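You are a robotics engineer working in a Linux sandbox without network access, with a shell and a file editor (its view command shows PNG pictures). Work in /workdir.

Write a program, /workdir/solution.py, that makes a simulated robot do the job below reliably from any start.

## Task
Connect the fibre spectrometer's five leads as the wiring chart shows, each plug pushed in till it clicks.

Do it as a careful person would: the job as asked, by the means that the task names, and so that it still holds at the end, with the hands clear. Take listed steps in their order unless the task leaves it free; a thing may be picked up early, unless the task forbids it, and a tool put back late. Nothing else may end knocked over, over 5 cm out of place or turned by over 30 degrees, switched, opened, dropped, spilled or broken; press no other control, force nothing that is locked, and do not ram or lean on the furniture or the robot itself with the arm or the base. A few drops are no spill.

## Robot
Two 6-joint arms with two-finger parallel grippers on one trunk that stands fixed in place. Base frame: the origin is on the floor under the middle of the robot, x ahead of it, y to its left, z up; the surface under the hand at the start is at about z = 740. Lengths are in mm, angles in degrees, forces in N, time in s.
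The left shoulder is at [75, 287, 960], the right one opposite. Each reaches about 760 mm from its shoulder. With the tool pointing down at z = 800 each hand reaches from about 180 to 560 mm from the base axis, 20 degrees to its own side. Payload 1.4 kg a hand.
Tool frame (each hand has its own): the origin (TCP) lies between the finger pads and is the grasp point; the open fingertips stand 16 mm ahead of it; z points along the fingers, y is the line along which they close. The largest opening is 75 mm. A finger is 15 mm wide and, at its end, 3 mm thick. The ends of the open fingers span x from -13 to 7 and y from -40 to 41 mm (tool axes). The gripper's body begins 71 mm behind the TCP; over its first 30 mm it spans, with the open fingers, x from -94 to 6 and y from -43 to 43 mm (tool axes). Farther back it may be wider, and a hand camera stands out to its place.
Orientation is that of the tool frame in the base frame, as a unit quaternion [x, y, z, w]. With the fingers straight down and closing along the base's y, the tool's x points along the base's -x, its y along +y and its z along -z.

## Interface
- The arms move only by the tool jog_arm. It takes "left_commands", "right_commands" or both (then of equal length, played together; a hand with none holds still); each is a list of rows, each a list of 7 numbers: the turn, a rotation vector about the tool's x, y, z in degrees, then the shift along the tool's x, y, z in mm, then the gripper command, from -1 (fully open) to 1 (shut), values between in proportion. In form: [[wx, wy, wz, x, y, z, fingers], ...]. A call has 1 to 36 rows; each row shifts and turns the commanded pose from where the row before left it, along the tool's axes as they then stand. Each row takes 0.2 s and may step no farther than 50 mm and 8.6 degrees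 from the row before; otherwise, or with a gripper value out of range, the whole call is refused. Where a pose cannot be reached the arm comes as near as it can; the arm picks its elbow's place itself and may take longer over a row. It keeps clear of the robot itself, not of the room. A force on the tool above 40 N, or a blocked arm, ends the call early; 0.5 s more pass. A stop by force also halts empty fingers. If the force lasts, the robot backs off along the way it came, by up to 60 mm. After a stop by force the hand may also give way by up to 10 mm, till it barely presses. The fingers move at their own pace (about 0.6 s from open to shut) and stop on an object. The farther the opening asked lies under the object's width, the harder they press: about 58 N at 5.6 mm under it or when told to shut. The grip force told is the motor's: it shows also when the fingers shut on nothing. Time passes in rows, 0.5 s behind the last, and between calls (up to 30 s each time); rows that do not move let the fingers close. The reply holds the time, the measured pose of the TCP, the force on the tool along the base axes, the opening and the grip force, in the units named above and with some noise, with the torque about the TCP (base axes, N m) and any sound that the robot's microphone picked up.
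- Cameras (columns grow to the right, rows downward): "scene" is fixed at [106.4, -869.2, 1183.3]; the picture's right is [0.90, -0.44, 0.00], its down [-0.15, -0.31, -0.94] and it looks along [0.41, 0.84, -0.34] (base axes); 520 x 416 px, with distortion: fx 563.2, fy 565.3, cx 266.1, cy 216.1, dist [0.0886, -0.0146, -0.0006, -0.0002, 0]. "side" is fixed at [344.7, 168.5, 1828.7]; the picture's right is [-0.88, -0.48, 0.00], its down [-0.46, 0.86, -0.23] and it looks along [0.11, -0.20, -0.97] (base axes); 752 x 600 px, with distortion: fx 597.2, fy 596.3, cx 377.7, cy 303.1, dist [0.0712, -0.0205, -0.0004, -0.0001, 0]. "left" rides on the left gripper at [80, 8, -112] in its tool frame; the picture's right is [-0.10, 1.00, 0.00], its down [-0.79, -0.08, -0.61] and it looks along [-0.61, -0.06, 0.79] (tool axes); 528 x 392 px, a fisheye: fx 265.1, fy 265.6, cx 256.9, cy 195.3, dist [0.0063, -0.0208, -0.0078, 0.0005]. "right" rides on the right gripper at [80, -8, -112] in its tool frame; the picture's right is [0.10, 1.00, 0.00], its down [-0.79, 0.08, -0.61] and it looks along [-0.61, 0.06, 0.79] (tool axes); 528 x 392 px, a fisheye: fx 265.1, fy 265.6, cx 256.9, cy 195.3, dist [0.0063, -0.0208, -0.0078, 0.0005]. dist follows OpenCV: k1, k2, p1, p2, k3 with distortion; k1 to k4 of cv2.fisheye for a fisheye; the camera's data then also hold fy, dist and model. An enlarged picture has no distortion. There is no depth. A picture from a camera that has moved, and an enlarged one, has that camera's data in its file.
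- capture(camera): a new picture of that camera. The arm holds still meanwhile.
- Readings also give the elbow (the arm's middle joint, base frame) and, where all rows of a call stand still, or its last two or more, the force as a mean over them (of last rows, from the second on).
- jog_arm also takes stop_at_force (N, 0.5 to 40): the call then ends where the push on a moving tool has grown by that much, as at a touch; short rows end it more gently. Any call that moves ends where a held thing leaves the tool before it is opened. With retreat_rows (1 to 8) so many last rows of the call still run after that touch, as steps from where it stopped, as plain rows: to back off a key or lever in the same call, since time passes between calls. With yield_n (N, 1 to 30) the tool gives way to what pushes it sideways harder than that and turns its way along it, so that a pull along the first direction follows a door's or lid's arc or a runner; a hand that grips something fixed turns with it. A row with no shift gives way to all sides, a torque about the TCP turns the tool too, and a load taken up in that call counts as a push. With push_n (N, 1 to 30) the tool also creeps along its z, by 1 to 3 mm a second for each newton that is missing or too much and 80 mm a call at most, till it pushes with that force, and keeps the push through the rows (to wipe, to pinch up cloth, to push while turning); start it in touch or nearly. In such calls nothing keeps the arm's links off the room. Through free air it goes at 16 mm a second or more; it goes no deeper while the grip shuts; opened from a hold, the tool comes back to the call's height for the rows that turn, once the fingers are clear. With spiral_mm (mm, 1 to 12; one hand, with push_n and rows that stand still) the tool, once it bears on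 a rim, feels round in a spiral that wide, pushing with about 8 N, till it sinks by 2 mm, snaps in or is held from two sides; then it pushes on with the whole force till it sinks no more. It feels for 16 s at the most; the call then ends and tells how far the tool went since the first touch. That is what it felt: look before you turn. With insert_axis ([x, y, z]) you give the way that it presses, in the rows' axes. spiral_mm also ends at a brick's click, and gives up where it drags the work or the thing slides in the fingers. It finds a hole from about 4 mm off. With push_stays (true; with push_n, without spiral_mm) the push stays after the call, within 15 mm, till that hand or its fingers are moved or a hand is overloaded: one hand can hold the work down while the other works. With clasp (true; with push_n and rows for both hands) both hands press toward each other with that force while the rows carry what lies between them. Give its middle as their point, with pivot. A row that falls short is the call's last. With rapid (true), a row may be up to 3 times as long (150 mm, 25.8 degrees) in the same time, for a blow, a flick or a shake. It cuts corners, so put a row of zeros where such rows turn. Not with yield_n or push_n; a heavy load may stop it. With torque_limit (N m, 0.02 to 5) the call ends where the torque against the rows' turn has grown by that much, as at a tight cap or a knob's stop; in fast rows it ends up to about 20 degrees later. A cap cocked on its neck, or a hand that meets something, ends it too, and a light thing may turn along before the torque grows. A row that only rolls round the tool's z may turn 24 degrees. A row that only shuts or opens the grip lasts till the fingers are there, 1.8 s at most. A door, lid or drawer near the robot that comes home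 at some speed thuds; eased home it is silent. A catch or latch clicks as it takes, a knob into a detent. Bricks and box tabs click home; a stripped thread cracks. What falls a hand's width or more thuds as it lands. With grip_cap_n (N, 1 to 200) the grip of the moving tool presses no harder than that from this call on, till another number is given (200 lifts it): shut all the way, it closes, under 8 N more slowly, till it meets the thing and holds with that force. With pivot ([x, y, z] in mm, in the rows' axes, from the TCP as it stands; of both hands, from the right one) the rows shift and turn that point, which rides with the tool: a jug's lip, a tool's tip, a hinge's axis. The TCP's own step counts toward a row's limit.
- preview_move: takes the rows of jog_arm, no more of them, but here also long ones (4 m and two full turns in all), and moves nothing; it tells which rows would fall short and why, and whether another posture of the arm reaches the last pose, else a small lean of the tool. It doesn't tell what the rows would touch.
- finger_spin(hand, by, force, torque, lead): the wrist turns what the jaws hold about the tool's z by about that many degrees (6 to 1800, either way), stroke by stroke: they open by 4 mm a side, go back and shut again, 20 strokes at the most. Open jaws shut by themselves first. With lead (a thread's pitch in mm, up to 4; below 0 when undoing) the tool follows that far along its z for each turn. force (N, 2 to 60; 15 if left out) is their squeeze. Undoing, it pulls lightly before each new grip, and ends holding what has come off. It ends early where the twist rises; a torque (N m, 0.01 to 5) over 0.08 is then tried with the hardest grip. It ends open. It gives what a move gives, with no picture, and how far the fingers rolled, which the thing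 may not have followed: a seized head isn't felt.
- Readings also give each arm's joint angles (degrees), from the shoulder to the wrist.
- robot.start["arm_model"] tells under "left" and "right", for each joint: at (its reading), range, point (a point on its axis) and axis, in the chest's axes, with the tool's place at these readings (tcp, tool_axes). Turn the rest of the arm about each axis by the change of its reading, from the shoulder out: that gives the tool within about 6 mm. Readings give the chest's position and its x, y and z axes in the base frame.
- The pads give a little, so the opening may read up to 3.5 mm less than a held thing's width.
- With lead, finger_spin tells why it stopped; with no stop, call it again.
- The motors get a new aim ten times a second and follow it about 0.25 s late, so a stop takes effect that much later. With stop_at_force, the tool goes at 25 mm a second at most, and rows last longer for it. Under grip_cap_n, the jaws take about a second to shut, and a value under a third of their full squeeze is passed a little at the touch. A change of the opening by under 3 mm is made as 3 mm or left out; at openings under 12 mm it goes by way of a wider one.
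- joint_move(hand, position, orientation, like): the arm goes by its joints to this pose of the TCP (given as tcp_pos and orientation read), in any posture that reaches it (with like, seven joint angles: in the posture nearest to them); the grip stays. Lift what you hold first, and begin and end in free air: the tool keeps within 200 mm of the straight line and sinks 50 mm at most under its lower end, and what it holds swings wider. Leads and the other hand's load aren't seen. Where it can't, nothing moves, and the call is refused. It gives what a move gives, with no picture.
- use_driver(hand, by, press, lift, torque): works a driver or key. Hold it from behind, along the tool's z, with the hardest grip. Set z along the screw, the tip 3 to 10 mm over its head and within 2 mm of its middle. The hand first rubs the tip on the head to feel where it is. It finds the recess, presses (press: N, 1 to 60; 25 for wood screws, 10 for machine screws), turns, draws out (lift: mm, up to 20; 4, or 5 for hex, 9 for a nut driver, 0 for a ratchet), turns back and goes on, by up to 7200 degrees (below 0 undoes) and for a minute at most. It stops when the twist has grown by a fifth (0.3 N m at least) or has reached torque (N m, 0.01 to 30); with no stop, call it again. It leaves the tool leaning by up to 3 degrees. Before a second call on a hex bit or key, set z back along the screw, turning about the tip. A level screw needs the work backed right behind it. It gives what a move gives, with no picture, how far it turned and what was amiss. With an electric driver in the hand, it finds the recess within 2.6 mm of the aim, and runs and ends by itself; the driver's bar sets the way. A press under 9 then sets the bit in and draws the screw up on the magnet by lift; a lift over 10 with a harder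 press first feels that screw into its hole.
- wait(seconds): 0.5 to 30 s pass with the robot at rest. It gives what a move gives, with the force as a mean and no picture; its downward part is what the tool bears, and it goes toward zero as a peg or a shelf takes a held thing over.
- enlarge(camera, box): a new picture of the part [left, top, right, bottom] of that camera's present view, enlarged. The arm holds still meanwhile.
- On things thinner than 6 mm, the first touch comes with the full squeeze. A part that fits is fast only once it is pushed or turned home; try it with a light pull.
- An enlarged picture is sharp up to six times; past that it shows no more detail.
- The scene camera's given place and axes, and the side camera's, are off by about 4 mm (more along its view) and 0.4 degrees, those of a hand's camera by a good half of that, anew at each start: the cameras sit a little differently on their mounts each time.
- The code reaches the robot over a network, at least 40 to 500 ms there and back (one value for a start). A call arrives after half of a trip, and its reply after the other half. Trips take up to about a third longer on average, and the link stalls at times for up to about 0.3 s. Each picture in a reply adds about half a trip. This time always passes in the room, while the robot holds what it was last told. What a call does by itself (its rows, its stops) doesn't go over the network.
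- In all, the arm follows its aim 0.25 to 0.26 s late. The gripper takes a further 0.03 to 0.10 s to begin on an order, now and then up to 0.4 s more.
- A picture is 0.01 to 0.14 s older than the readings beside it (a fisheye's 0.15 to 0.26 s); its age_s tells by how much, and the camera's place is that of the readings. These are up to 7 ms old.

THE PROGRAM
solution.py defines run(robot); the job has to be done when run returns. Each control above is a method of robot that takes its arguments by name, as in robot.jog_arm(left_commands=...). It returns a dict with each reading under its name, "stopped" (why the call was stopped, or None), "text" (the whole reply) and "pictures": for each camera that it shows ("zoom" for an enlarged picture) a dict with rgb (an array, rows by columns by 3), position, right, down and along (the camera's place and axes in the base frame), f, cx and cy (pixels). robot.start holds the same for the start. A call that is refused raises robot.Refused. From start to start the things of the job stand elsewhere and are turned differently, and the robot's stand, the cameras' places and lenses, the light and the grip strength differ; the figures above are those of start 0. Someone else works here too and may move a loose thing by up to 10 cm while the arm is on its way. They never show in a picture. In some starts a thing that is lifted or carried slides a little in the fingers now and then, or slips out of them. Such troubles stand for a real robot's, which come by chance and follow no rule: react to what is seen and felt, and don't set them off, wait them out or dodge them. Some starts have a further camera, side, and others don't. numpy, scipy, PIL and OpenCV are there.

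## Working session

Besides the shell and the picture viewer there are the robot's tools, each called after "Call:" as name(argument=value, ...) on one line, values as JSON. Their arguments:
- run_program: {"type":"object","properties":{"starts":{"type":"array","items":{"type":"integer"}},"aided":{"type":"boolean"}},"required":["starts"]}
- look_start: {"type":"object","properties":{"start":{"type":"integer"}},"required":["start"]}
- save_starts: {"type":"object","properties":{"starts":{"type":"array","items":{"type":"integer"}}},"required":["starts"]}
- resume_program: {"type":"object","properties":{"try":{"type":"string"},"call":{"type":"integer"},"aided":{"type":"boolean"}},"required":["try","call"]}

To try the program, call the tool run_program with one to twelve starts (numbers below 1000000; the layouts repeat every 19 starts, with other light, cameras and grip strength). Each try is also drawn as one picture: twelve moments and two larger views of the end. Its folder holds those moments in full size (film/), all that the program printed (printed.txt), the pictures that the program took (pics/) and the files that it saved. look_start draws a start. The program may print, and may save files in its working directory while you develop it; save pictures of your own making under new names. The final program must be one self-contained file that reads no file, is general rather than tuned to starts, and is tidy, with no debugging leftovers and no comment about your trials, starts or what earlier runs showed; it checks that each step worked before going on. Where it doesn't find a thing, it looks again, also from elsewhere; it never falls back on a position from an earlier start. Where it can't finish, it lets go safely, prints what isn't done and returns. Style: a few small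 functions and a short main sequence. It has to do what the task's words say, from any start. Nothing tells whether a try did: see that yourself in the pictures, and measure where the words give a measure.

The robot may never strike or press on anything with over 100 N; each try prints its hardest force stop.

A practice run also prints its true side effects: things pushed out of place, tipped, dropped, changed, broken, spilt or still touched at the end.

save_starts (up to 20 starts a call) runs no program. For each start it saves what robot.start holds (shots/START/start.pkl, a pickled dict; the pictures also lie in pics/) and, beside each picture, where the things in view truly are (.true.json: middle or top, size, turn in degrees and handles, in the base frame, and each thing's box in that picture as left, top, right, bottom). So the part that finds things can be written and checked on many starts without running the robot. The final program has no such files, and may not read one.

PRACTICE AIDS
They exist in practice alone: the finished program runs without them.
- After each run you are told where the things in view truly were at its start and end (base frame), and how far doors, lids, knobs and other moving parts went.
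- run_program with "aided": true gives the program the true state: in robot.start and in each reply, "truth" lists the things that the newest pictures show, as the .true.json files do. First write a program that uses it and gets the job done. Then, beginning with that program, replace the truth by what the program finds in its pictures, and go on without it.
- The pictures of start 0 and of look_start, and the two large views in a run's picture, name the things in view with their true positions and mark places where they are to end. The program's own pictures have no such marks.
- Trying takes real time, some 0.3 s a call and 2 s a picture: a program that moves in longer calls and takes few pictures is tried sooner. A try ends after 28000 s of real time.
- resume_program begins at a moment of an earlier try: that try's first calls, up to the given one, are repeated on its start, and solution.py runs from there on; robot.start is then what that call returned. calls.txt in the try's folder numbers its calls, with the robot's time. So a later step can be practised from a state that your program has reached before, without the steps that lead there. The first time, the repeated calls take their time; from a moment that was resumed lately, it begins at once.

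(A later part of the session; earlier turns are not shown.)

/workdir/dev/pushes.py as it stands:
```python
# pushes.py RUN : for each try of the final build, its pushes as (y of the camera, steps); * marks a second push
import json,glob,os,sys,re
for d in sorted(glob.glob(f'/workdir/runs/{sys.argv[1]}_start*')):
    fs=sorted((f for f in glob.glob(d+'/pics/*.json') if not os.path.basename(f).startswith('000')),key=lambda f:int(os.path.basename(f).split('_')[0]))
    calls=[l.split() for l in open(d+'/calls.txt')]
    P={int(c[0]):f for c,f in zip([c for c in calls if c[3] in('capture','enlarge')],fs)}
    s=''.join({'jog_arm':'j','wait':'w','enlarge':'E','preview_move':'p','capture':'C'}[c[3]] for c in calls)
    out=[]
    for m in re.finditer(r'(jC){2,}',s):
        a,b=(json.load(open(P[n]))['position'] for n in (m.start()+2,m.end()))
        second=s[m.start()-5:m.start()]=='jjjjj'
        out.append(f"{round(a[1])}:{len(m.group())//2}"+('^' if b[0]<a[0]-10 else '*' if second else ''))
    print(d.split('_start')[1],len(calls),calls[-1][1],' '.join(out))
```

Call:
run_program(starts=[227,228,230,232,233,236,237,239,240,243,244,245])

```text
start 227: the program ran to its end; ended at 952 s after 769 calls; force stops 0; side effects: none; picture: runs/068_start227/film.png
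truly, at the start (base frame, mm): power lead middle [308.0, 297.0, 743.0]; black plug middle [418.0, 360.0, 746.0], turned -82.0 degrees; black plug middle [431.0, 265.0, 746.0], turned -82.0 degrees; fibre lead middle [255.0, 79.0, 742.0]; orange plug middle [362.0, 151.0, 746.0], turned -78.0 degrees; orange plug middle [382.0, 57.0, 746.0], turned -78.0 degrees; shutter lead middle [310.0, 0.0, 743.0]; green plug middle [439.0, 0.0, 746.0], turned -112.0 degrees; green plug middle [403.0, -89.0, 746.0], turned -112.0 degrees; fibre lead middle [364.0, -91.0, 743.0]; blue plug middle [488.0, -53.0, 746.0], turned -95.0 degrees; blue plug middle [480.0, -149.0, 746.0], turned -95.0 degrees; data lead middle [337.0, -420.0, 743.0]; red plug middle [434.0, -338.0, 746.0], turned -72.0 degrees; red plug middle [463.0, -429.0, 746.0], turned -72.0 degrees
truly, at the end (base frame, mm): power lead middle [426.0, 238.0, 758.0]; black plug middle [541.0, 295.0, 780.0], turned -90.0 degrees; black plug middle [541.0, 190.0, 780.0], turned -90.0 degrees; fibre lead middle [427.0, 56.0, 758.0]; orange plug middle [543.0, 135.0, 780.0], turned -90.0 degrees; orange plug middle [543.0, -15.0, 780.0], turned -90.0 degrees; shutter lead middle [438.0, -44.0, 757.0]; green plug middle [542.0, 80.0, 780.0], turned -90.0 degrees; green plug middle [542.0, -165.0, 780.0], turned -90.0 degrees; fibre lead middle [427.0, -147.0, 758.0]; blue plug middle [543.0, -69.0, 780.0], turned -90.0 degrees; blue plug middle [543.0, -220.0, 780.0], turned -90.0 degrees; data lead middle [426.0, -327.0, 758.0]; red plug middle [540.0, -275.0, 780.0], turned -90.0 degrees; red plug middle [540.0, -385.0, 780.0], turned -90.0 degrees
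10 of 10 plugs are in.

start 228: the program ran to its end; ended at 911 s after 819 calls; force stops 0; side effects: none; picture: runs/068_start228/film.png
truly, at the start (base frame, mm): power lead middle [400.0, 178.0, 743.0]; black plug middle [508.0, 245.0, 746.0], turned -81.0 degrees; black plug middle [524.0, 150.0, 746.0], turned -81.0 degrees; fibre lead middle [280.0, 120.0, 742.0]; orange plug middle [400.0, 169.0, 747.0], turned -89.0 degrees; orange plug middle [400.0, 73.0, 746.0], turned -89.0 degrees; shutter lead middle [383.0, -42.0, 743.0]; green plug middle [498.0, 15.0, 746.0], turned -85.0 degrees; green plug middle [506.0, -80.0, 746.0], turned -85.0 degrees; fibre lead middle [361.0, -239.0, 743.0]; blue plug middle [454.0, -148.0, 746.0], turned -67.0 degrees; blue plug middle [490.0, -236.0, 747.0], turned -69.0 degrees; data lead middle [384.0, -312.0, 743.0]; red plug middle [507.0, -286.0, 746.0], turned -97.0 degrees; red plug middle [492.0, -380.0, 746.0], turned -99.0 degrees
truly, at the end (base frame, mm): power lead middle [436.0, 207.0, 759.0]; black plug middle [541.0, 295.0, 780.0], turned -90.0 degrees; black plug middle [541.0, 190.0, 780.0], turned -89.0 degrees; fibre lead middle [427.0, 62.0, 758.0]; orange plug middle [543.0, 135.0, 780.0], turned -90.0 degrees; orange plug middle [543.0, -15.0, 780.0], turned -90.0 degrees; shutter lead middle [438.0, -44.0, 757.0]; green plug middle [542.0, 80.0, 780.0], turned -90.0 degrees; green plug middle [542.0, -165.0, 780.0], turned -91.0 degrees; fibre lead middle [430.0, -156.0, 755.0]; blue plug middle [543.0, -69.0, 780.0], turned -90.0 degrees; blue plug middle [543.0, -220.0, 780.0], turned -90.0 degrees; data lead middle [438.0, -305.0, 755.0]; red plug middle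 [540.0, -275.0, 780.0], turned -90.0 degrees; red plug middle [540.0, -385.0, 780.0], turned -90.0 degrees
10 of 10 plugs are in.

start 230: the program ran to its end; ended at 904 s after 819 calls; force stops 0; side effects: none; picture: runs/068_start230/film.png
truly, at the start (base frame, mm): power lead middle [310.0, 377.0, 743.0]; black plug middle [421.0, 439.0, 746.0], turned -83.0 degrees; black plug middle [433.0, 344.0, 746.0], turned -83.0 degrees; fibre lead middle [403.0, 276.0, 743.0]; orange plug middle [523.0, 326.0, 746.0], turned -89.0 degrees; orange plug middle [524.0, 230.0, 746.0], turned -89.0 degrees; shutter lead middle [366.0, 87.0, 743.0]; green plug middle [485.0, 135.0, 746.0], turned -90.0 degrees; green plug middle [485.0, 39.0, 746.0], turned -90.0 degrees; fibre lead middle [355.0, -83.0, 743.0]; blue plug middle [457.0, -3.0, 746.0], turned -74.0 degrees; blue plug middle [484.0, -96.0, 746.0], turned -74.0 degrees; data lead middle [270.0, -105.0, 742.0]; red plug middle [397.0, -106.0, 746.0], turned -113.0 degrees; red plug middle [359.0, -194.0, 746.0], turned -113.0 degrees
truly, at the end (base frame, mm): power lead middle [426.0, 337.0, 759.0]; black plug middle [541.0, 395.0, 780.0], turned -90.0 degrees; black plug middle [541.0, 290.0, 780.0], turned -90.0 degrees; fibre lead middle [427.0, 157.0, 758.0]; orange plug middle [543.0, 235.0, 780.0], turned -90.0 degrees; orange plug middle [543.0, 85.0, 780.0], turned -90.0 degrees; shutter lead middle [437.0, 58.0, 759.0]; green plug middle [542.0, 180.0, 780.0], turned -89.0 degrees; green plug middle [542.0, -65.0, 780.0], turned -90.0 degrees; fibre lead middle [428.0, -34.0, 757.0]; blue plug middle [543.0, 31.0, 780.0], turned -90.0 degrees; blue plug middle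 [543.0, -120.0, 780.0], turned -90.0 degrees; data lead middle [426.0, -235.0, 758.0]; red plug middle [540.0, -175.0, 780.0], turned -90.0 degrees; red plug middle [540.0, -285.0, 780.0], turned -90.0 degrees
10 of 10 plugs are in.

start 232: the program ran to its end; ended at 837 s after 689 calls; force stops 0; side effects: none; picture: runs/068_start232/film.png
truly, at the start (base frame, mm): power lead middle [368.0, 423.0, 743.0]; black plug middle [493.0, 401.0, 746.0], turned -122.0 degrees; black plug middle [442.0, 320.0, 746.0], turned -122.0 degrees; fibre lead middle [317.0, 106.0, 743.0]; orange plug middle [446.0, 130.0, 746.0], turned -101.0 degrees; orange plug middle [422.0, 35.0, 746.0], turned -100.0 degrees; shutter lead middle [372.0, 56.0, 743.0]; green plug middle [495.0, 91.0, 746.0], turned -95.0 degrees; green plug middle [486.0, -4.0, 746.0], turned -95.0 degrees; fibre lead middle [416.0, -80.0, 743.0]; blue plug middle [544.0, -66.0, 746.0], turned -106.0 degrees; blue plug middle [519.0, -159.0, 746.0], turned -106.0 degrees; data lead middle [404.0, -287.0, 743.0]; red plug middle [526.0, -252.0, 746.0], turned -97.0 degrees; red plug middle [515.0, -348.0, 746.0], turned -97.0 degrees
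truly, at the end (base frame, mm): power lead middle [425.0, 289.0, 758.0]; black plug middle [541.0, 345.0, 780.0], turned -90.0 degrees; black plug middle [541.0, 240.0, 780.0], turned -90.0 degrees; fibre lead middle [427.0, 111.0, 758.0]; orange plug middle [543.0, 185.0, 780.0], turned -90.0 degrees; orange plug middle [543.0, 35.0, 780.0], turned -90.0 degrees; shutter lead middle [438.0, 4.0, 757.0]; green plug middle [542.0, 130.0, 780.0], turned -90.0 degrees; green plug middle [542.0, -115.0, 780.0], turned -90.0 degrees; fibre lead middle [427.0, -97.0, 756.0]; blue plug middle [542.0, -19.0, 780.0], turned -90.0 degrees; blue plug middle [543.0, -170.0, 780.0], turned -90.0 degrees; data lead middle [426.0, -284.0, 758.0]; red plug middle [540.0, -225.0, 780.0], turned -90.0 degrees; red plug middle [540.0, -335.0, 780.0], turned -90.0 degrees
10 of 10 plugs are in.

start 233: the program ran to its end; ended at 1214 s after 791 calls; force stops 0; side effects: none; picture: runs/068_start233/film.png
truly, at the start (base frame, mm): power lead middle [286.0, 291.0, 742.0]; black plug middle [351.0, 400.0, 746.0], turned -53.0 degrees; black plug middle [409.0, 323.0, 746.0], turned -53.0 degrees; fibre lead middle [377.0, 286.0, 743.0]; orange plug middle [490.0, 333.0, 746.0], turned -84.0 degrees; orange plug middle [499.0, 237.0, 746.0], turned -84.0 degrees; shutter lead middle [377.0, 49.0, 743.0]; green plug middle [484.0, 122.0, 746.0], turned -78.0 degrees; green plug middle [504.0, 28.0, 746.0], turned -78.0 degrees; fibre lead middle [403.0, -123.0, 743.0]; blue plug middle [524.0, -78.0, 746.0], turned -91.0 degrees; blue plug middle [522.0, -174.0, 746.0], turned -91.0 degrees; data lead middle [353.0, -276.0, 743.0]; red plug middle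 [447.0, -191.0, 746.0], turned -70.0 degrees; red plug middle [480.0, -281.0, 746.0], turned -70.0 degrees
truly, at the end (base frame, mm): power lead middle [426.0, 347.0, 759.0]; black plug middle [541.0, 395.0, 780.0], turned -90.0 degrees; black plug middle [541.0, 290.0, 780.0], turned -90.0 degrees; fibre lead middle [429.0, 168.0, 757.0]; orange plug middle [543.0, 235.0, 780.0], turned -90.0 degrees; orange plug middle [543.0, 85.0, 780.0], turned -90.0 degrees; shutter lead middle [438.0, 60.0, 757.0]; green plug middle [542.0, 180.0, 780.0], turned -90.0 degrees; green plug middle [542.0, -65.0, 780.0], turned -90.0 degrees; fibre lead middle [427.0, -44.0, 757.0]; blue plug middle [543.0, 31.0, 780.0], turned -90.0 degrees; blue plug middle [543.0, -120.0, 780.0], turned -90.0 degrees; data lead middle [426.0, -226.0, 758.0]; red plug middle [540.0, -175.0, 780.0], turned -90.0 degrees; red plug middle [540.0, -285.0, 780.0], turned -90.0 degrees
10 of 10 plugs are in.

start 236: the program ran to its end; ended at 903 s after 719 calls; force stops 0; side effects: none; picture: runs/068_start236/film.png
truly, at the start (base frame, mm): power lead middle [332.0, 455.0, 743.0]; black plug middle [455.0, 423.0, 746.0], turned -127.0 degrees; black plug middle [397.0, 346.0, 746.0], turned -127.0 degrees; fibre lead middle [266.0, 220.0, 743.0]; orange plug middle [372.0, 295.0, 746.0], turned -77.0 degrees; orange plug middle [394.0, 202.0, 746.0], turned -77.0 degrees; shutter lead middle [324.0, 48.0, 743.0]; green plug middle [439.0, 105.0, 746.0], turned -86.0 degrees; green plug middle [446.0, 9.0, 746.0], turned -86.0 degrees; fibre lead middle [318.0, -106.0, 743.0]; blue plug middle [435.0, -53.0, 746.0], turned -87.0 degrees; blue plug middle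 [440.0, -149.0, 746.0], turned -87.0 degrees; data lead middle [280.0, -310.0, 743.0]; red plug middle [381.0, -234.0, 746.0], turned -76.0 degrees; red plug middle [405.0, -327.0, 746.0], turned -76.0 degrees
truly, at the end (base frame, mm): power lead middle [375.0, 339.0, 759.0]; black plug middle [491.0, 395.0, 780.0], turned -90.0 degrees; black plug middle [491.0, 290.0, 780.0], turned -90.0 degrees; fibre lead middle [377.0, 157.0, 758.0]; orange plug middle [493.0, 235.0, 780.0], turned -90.0 degrees; orange plug middle [493.0, 85.0, 780.0], turned -90.0 degrees; shutter lead middle [388.0, 60.0, 757.0]; green plug middle [492.0, 180.0, 780.0], turned -90.0 degrees; green plug middle [492.0, -65.0, 780.0], turned -90.0 degrees; fibre lead middle [377.0, -42.0, 758.0]; blue plug middle [493.0, 31.0, 780.0], turned -90.0 degrees; blue plug middle [493.0, -120.0, 780.0], turned -90.0 degrees; data lead middle [376.0, -226.0, 758.0]; red plug middle [490.0, -175.0, 780.0], turned -90.0 degrees; red plug middle [490.0, -285.0, 780.0], turned -90.0 degrees
10 of 10 plugs are in.

start 237: the program ran to its end; ended at 1142 s after 811 calls; force stops 0; side effects: none; picture: runs/068_start237/film.png
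truly, at the start (base frame, mm): power lead middle [344.0, 453.0, 743.0]; black plug middle [472.0, 450.0, 746.0], turned -113.0 degrees; black plug middle [433.0, 362.0, 746.0], turned -113.0 degrees; fibre lead middle [357.0, 199.0, 743.0]; orange plug middle [461.0, 275.0, 746.0], turned -75.0 degrees; orange plug middle [485.0, 182.0, 746.0], turned -75.0 degrees; shutter lead middle [370.0, 63.0, 743.0]; green plug middle [495.0, 92.0, 746.0], turned -99.0 degrees; green plug middle [480.0, -2.0, 746.0], turned -99.0 degrees; fibre lead middle [351.0, -114.0, 743.0]; blue plug middle [462.0, -47.0, 746.0], turned -81.0 degrees; blue plug middle [477.0, -142.0, 746.0], turned -81.0 degrees; data lead middle [267.0, -142.0, 741.0]; red plug middle [381.0, -85.0, 747.0], turned -86.0 degrees; red plug middle [388.0, -181.0, 746.0], turned -86.0 degrees
truly, at the end (base frame, mm): power lead middle [426.0, 338.0, 759.0]; black plug middle [541.0, 395.0, 780.0], turned -90.0 degrees; black plug middle [541.0, 290.0, 780.0], turned -90.0 degrees; fibre lead middle [427.0, 157.0, 758.0]; orange plug middle [543.0, 235.0, 780.0], turned -90.0 degrees; orange plug middle [543.0, 85.0, 780.0], turned -90.0 degrees; shutter lead middle [438.0, 55.0, 756.0]; green plug middle [542.0, 180.0, 780.0], turned -90.0 degrees; green plug middle [542.0, -65.0, 780.0], turned -90.0 degrees; fibre lead middle [427.0, -41.0, 758.0]; blue plug middle [543.0, 31.0, 780.0], turned -90.0 degrees; blue plug middle [543.0, -120.0, 780.0], turned -90.0 degrees; data lead middle [426.0, -235.0, 758.0]; red plug middle [540.0, -175.0, 780.0], turned -90.0 degrees; red plug middle [540.0, -285.0, 780.0], turned -90.0 degrees
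10 of 10 plugs are in.

start 239: the program ran to its end; ended at 810 s after 794 calls; force stops 0; side effects: none; picture: runs/068_start239/film.png
truly, at the start (base frame, mm): power lead middle [322.0, 303.0, 743.0]; black plug middle [384.0, 414.0, 746.0], turned -51.0 degrees; black plug middle [444.0, 339.0, 746.0], turned -51.0 degrees; fibre lead middle [283.0, 133.0, 743.0]; orange plug middle [409.0, 104.0, 746.0], turned -125.0 degrees; orange plug middle [354.0, 25.0, 746.0], turned -125.0 degrees; shutter lead middle [239.0, -71.0, 743.0]; green plug middle [361.0, -28.0, 746.0], turned -92.0 degrees; green plug middle [357.0, -124.0, 746.0], turned -92.0 degrees; fibre lead middle [292.0, -118.0, 743.0]; blue plug middle [416.0, -82.0, 746.0], turned -96.0 degrees; blue plug middle [407.0, -177.0, 746.0], turned -96.0 degrees; data lead middle [339.0, -426.0, 743.0]; red plug middle [421.0, -329.0, 746.0], turned -62.0 degrees; red plug middle [465.0, -414.0, 746.0], turned -62.0 degrees
truly, at the end (base frame, mm): power lead middle [376.0, 287.0, 758.0]; black plug middle [491.0, 345.0, 780.0], turned -89.0 degrees; black plug middle [491.0, 240.0, 780.0], turned -90.0 degrees; fibre lead middle [377.0, 107.0, 757.0]; orange plug middle [493.0, 185.0, 780.0], turned -90.0 degrees; orange plug middle [493.0, 35.0, 780.0], turned -90.0 degrees; shutter lead middle [387.0, 9.0, 759.0]; green plug middle [492.0, 130.0, 780.0], turned -90.0 degrees; green plug middle [492.0, -115.0, 780.0], turned -90.0 degrees; fibre lead middle [378.0, -102.0, 756.0]; blue plug middle [493.0, -19.0, 780.0], turned -90.0 degrees; blue plug middle [493.0, -170.0, 780.0], turned -90.0 degrees; data lead middle [376.0, -277.0, 758.0]; red plug middle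 [490.0, -225.0, 780.0], turned -90.0 degrees; red plug middle [490.0, -335.0, 780.0], turned -90.0 degrees
10 of 10 plugs are in.

start 240: the program ran to its end; ended at 809 s after 671 calls; force stops 0; side effects: none; picture: runs/068_start240/film.png
truly, at the start (base frame, mm): power lead middle [331.0, 383.0, 743.0]; black plug middle [419.0, 473.0, 746.0], turned -64.0 degrees; black plug middle [459.0, 386.0, 746.0], turned -70.0 degrees; fibre lead middle [358.0, 285.0, 743.0]; orange plug middle [486.0, 297.0, 746.0], turned -101.0 degrees; orange plug middle [460.0, 206.0, 746.0], turned -106.0 degrees; shutter lead middle [351.0, 99.0, 743.0]; green plug middle [473.0, 142.0, 746.0], turned -92.0 degrees; green plug middle [469.0, 46.0, 746.0], turned -92.0 degrees; fibre lead middle [350.0, -39.0, 743.0]; blue plug middle [479.0, -45.0, 746.0], turned -114.0 degrees; blue plug middle [440.0, -132.0, 746.0], turned -114.0 degrees; data lead middle [404.0, -229.0, 743.0]; red plug middle [529.0, -210.0, 746.0], turned -103.0 degrees; red plug middle [507.0, -303.0, 746.0], turned -103.0 degrees
truly, at the end (base frame, mm): power lead middle [433.0, 363.0, 757.0]; black plug middle [541.0, 445.0, 780.0], turned -90.0 degrees; black plug middle [541.0, 340.0, 780.0], turned -90.0 degrees; fibre lead middle [430.0, 222.0, 756.0]; orange plug middle [543.0, 285.0, 780.0], turned -90.0 degrees; orange plug middle [543.0, 135.0, 780.0], turned -90.0 degrees; shutter lead middle [438.0, 110.0, 757.0]; green plug middle [542.0, 230.0, 780.0], turned -89.0 degrees; green plug middle [542.0, -15.0, 780.0], turned -90.0 degrees; fibre lead middle [427.0, 9.0, 758.0]; blue plug middle [543.0, 81.0, 780.0], turned -90.0 degrees; blue plug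 middle [543.0, -70.0, 780.0], turned -90.0 degrees; data lead middle [426.0, -176.0, 758.0]; red plug middle [540.0, -125.0, 780.0], turned -90.0 degrees; red plug middle [540.0, -235.0, 780.0], turned -91.0 degrees
10 of 10 plugs are in.

start 243: the program ran to its end; ended at 987 s after 1097 calls; force stops 0; side effects: none; picture: runs/068_start243/film.png
truly, at the start (base frame, mm): power lead middle [294.0, 145.0, 743.0]; black plug middle [414.0, 187.0, 746.0], turned -93.0 degrees; black plug middle [409.0, 92.0, 746.0], turned -93.0 degrees; fibre lead middle [286.0, -31.0, 743.0]; orange plug middle [385.0, 52.0, 746.0], turned -72.0 degrees; orange plug middle [415.0, -40.0, 746.0], turned -72.0 degrees; shutter lead middle [258.0, -105.0, 744.0]; green plug middle [345.0, -14.0, 746.0], turned -65.0 degrees; green plug middle [389.0, -98.0, 746.0], turned -66.0 degrees; fibre lead middle [308.0, -200.0, 743.0]; blue plug middle [427.0, -155.0, 746.0], turned -88.0 degrees; blue plug middle [429.0, -251.0, 746.0], turned -89.0 degrees; data lead middle [265.0, -386.0, 743.0]; red plug middle [392.0, -375.0, 746.0], turned -107.0 degrees; red plug middle [363.0, -467.0, 746.0], turned -107.0 degrees
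truly, at the end (base frame, mm): power lead middle [325.0, 196.0, 758.0]; black plug middle [441.0, 245.0, 780.0], turned -90.0 degrees; black plug middle [441.0, 140.0, 780.0], turned -90.0 degrees; fibre lead middle [329.0, 9.0, 754.0]; orange plug middle [443.0, 85.0, 780.0], turned -90.0 degrees; orange plug middle [443.0, -65.0, 780.0], turned -90.0 degrees; shutter lead middle [355.0, -91.0, 753.0]; green plug middle [442.0, 30.0, 780.0], turned -90.0 degrees; green plug middle [442.0, -215.0, 780.0], turned -91.0 degrees; fibre lead middle [336.0, -183.0, 757.0]; blue plug middle [443.0, -119.0, 780.0], turned -90.0 degrees; blue plug middle [443.0, -270.0, 780.0], turned -90.0 degrees; data lead middle [326.0, -385.0, 758.0]; red plug middle [440.0, -325.0, 780.0], turned -90.0 degrees; red plug middle [440.0, -435.0, 780.0], turned -90.0 degrees
Trying again: the fingers did not close on the blue lead alone.
Trying again: the fingers did not close on the blue lead alone.
10 of 10 plugs are in.

start 244: the program ran to its end; ended at 983 s after 685 calls; force stops 0; side effects: none; picture: runs/068_start244/film.png
truly, at the start (base frame, mm): power lead middle [263.0, 419.0, 741.0]; black plug middle [389.0, 434.0, 746.0], turned -106.0 degrees; black plug middle [363.0, 341.0, 746.0], turned -106.0 degrees; fibre lead middle [283.0, 254.0, 742.0]; orange plug middle [410.0, 280.0, 746.0], turned -100.0 degrees; orange plug middle [393.0, 185.0, 746.0], turned -100.0 degrees; shutter lead middle [314.0, 25.0, 743.0]; green plug middle [444.0, 7.0, 746.0], turned -120.0 degrees; green plug middle [392.0, -76.0, 746.0], turned -116.0 degrees; fibre lead middle [372.0, -69.0, 743.0]; blue plug middle [501.0, -62.0, 746.0], turned -109.0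 degrees; blue plug middle [471.0, -153.0, 746.0], turned -109.0 degrees; data lead middle [394.0, -337.0, 743.0]; red plug middle [494.0, -259.0, 746.0], turned -74.0 degrees; red plug middle [520.0, -351.0, 746.0], turned -74.0 degrees
truly, at the end (base frame, mm): power lead middle [426.0, 338.0, 759.0]; black plug middle [541.0, 395.0, 780.0], turned -90.0 degrees; black plug middle [541.0, 290.0, 780.0], turned -90.0 degrees; fibre lead middle [427.0, 157.0, 757.0]; orange plug middle [543.0, 235.0, 780.0], turned -90.0 degrees; orange plug middle [543.0, 85.0, 780.0], turned -90.0 degrees; shutter lead middle [437.0, 59.0, 759.0]; green plug middle [542.0, 180.0, 780.0], turned -90.0 degrees; green plug middle [542.0, -65.0, 780.0], turned -90.0 degrees; fibre lead middle [429.0, -37.0, 756.0]; blue plug middle [543.0, 31.0, 780.0], turned -90.0 degrees; blue plug middle [543.0, -120.0, 780.0], turned -90.0 degrees; data lead middle [426.0, -227.0, 758.0]; red plug middle [540.0, -175.0, 780.0], turned -90.0 degrees; red plug middle [540.0, -285.0, 780.0], turned -90.0 degrees
10 of 10 plugs are in.

start 245: the program ran to its end; ended at 750 s after 700 calls; force stops 0; side effects: none; picture: runs/068_start245/film.png
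truly, at the start (base frame, mm): power lead middle [312.0, 390.0, 743.0]; black plug middle [438.0, 369.0, 746.0], turned -122.0 degrees; black plug middle [387.0, 287.0, 746.0], turned -122.0 degrees; fibre lead middle [302.0, 70.0, 743.0]; orange plug middle [371.0, 182.0, 746.0], turned -53.0 degrees; orange plug middle [426.0, 102.0, 746.0], turned -52.0 degrees; shutter lead middle [381.0, 27.0, 743.0]; green plug middle [510.0, 18.0, 746.0], turned -115.0 degrees; green plug middle [468.0, -69.0, 746.0], turned -115.0 degrees; fibre lead middle [334.0, -194.0, 743.0]; blue plug middle [462.0, -175.0, 746.0], turned -103.0 degrees; blue plug middle [440.0, -268.0, 746.0], turned -103.0 degrees; data lead middle [406.0, -350.0, 743.0]; red plug middle [532.0, -360.0, 746.0], turned -117.0 degrees; red plug middle [489.0, -446.0, 746.0], turned -117.0 degrees
truly, at the end (base frame, mm): power lead middle [425.0, 238.0, 759.0]; black plug middle [541.0, 295.0, 780.0], turned -89.0 degrees; black plug middle [541.0, 190.0, 780.0], turned -90.0 degrees; fibre lead middle [427.0, 57.0, 758.0]; orange plug middle [543.0, 135.0, 780.0], turned -90.0 degrees; orange plug middle [543.0, -15.0, 780.0], turned -90.0 degrees; shutter lead middle [438.0, -44.0, 757.0]; green plug middle [542.0, 80.0, 780.0], turned -90.0 degrees; green plug middle [542.0, -165.0, 780.0], turned -90.0 degrees; fibre lead middle [427.0, -141.0, 758.0]; blue plug middle [543.0, -69.0, 780.0], turned -90.0 degrees; blue plug middle [543.0, -220.0, 780.0], turned -90.0 degrees; data lead middle [426.0, -326.0, 758.0]; red plug middle [540.0, -275.0, 780.0], turned -90.0 degrees; red plug middle [540.0, -385.0, 780.0], turned -90.0 degrees
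10 of 10 plugs are in.
```

```bash
cd /workdir && cmp solution.py runs/068_start245/solution.py && echo "delivered file = tested file" && python3 dev/pushes.py 068
```

```text
delivered file = tested file
227 769 951.7 199:6 304:8 -278:9 -387:8 -223:9 -166:8 90:7 -72:9 -5:6 145:9
228 819 911.1 -387:6 -172:7 87:7 302:9 198:7 -76:7 -226:7 -282:6 -282:6 -6:7 143:8
230 819 903.8 -296:9 -189:6 183:7 30:8 -66:6 -134:14 -135:8 88:8 238:7 293:8 399:8
232 689 836.5 -184:8 244:8 350:7 188:6 -350:8 -240:7 -129:8 -32:7 37:6 133:7
233 791 1213.8 183:7 86:7 242:7 407:6 297:8 -74:7 22:6 -129:8 -184:6 -292:6
236 719 903.0 197:6 -68:6 101:6 251:8 307:7 413:9 30:8 -124:7 -182:6 -294:7
237 811 1141.4 -299:7 -191:6 -79:6 40:14 39:10* 189:8 -134:7 94:6 246:8 301:7 406:6
239 794 809.7 242:7 350:6 -228:7 -343:9 32:6 185:8 129:8 -110:7 -170:7 -12:7
240 671 808.7 233:9 -15:6 136:6 290:8 345:8 451:6 81:7 -67:6 -125:7 -236:8
243 1097 986.7 -456:5 -339:8 247:6 139:6 82:8 27:8 -219:7 -60:8 -118:8 -281:7
244 685 982.6 103:5 249:6 303:6 404:7 195:8 49:7 -72:6 -127:8 -184:7 -291:7
245 700 750.1 -172:7 91:7 -76:7 -227:5 -283:8 -390:8 199:7 -3:7 147:7 303:8
```

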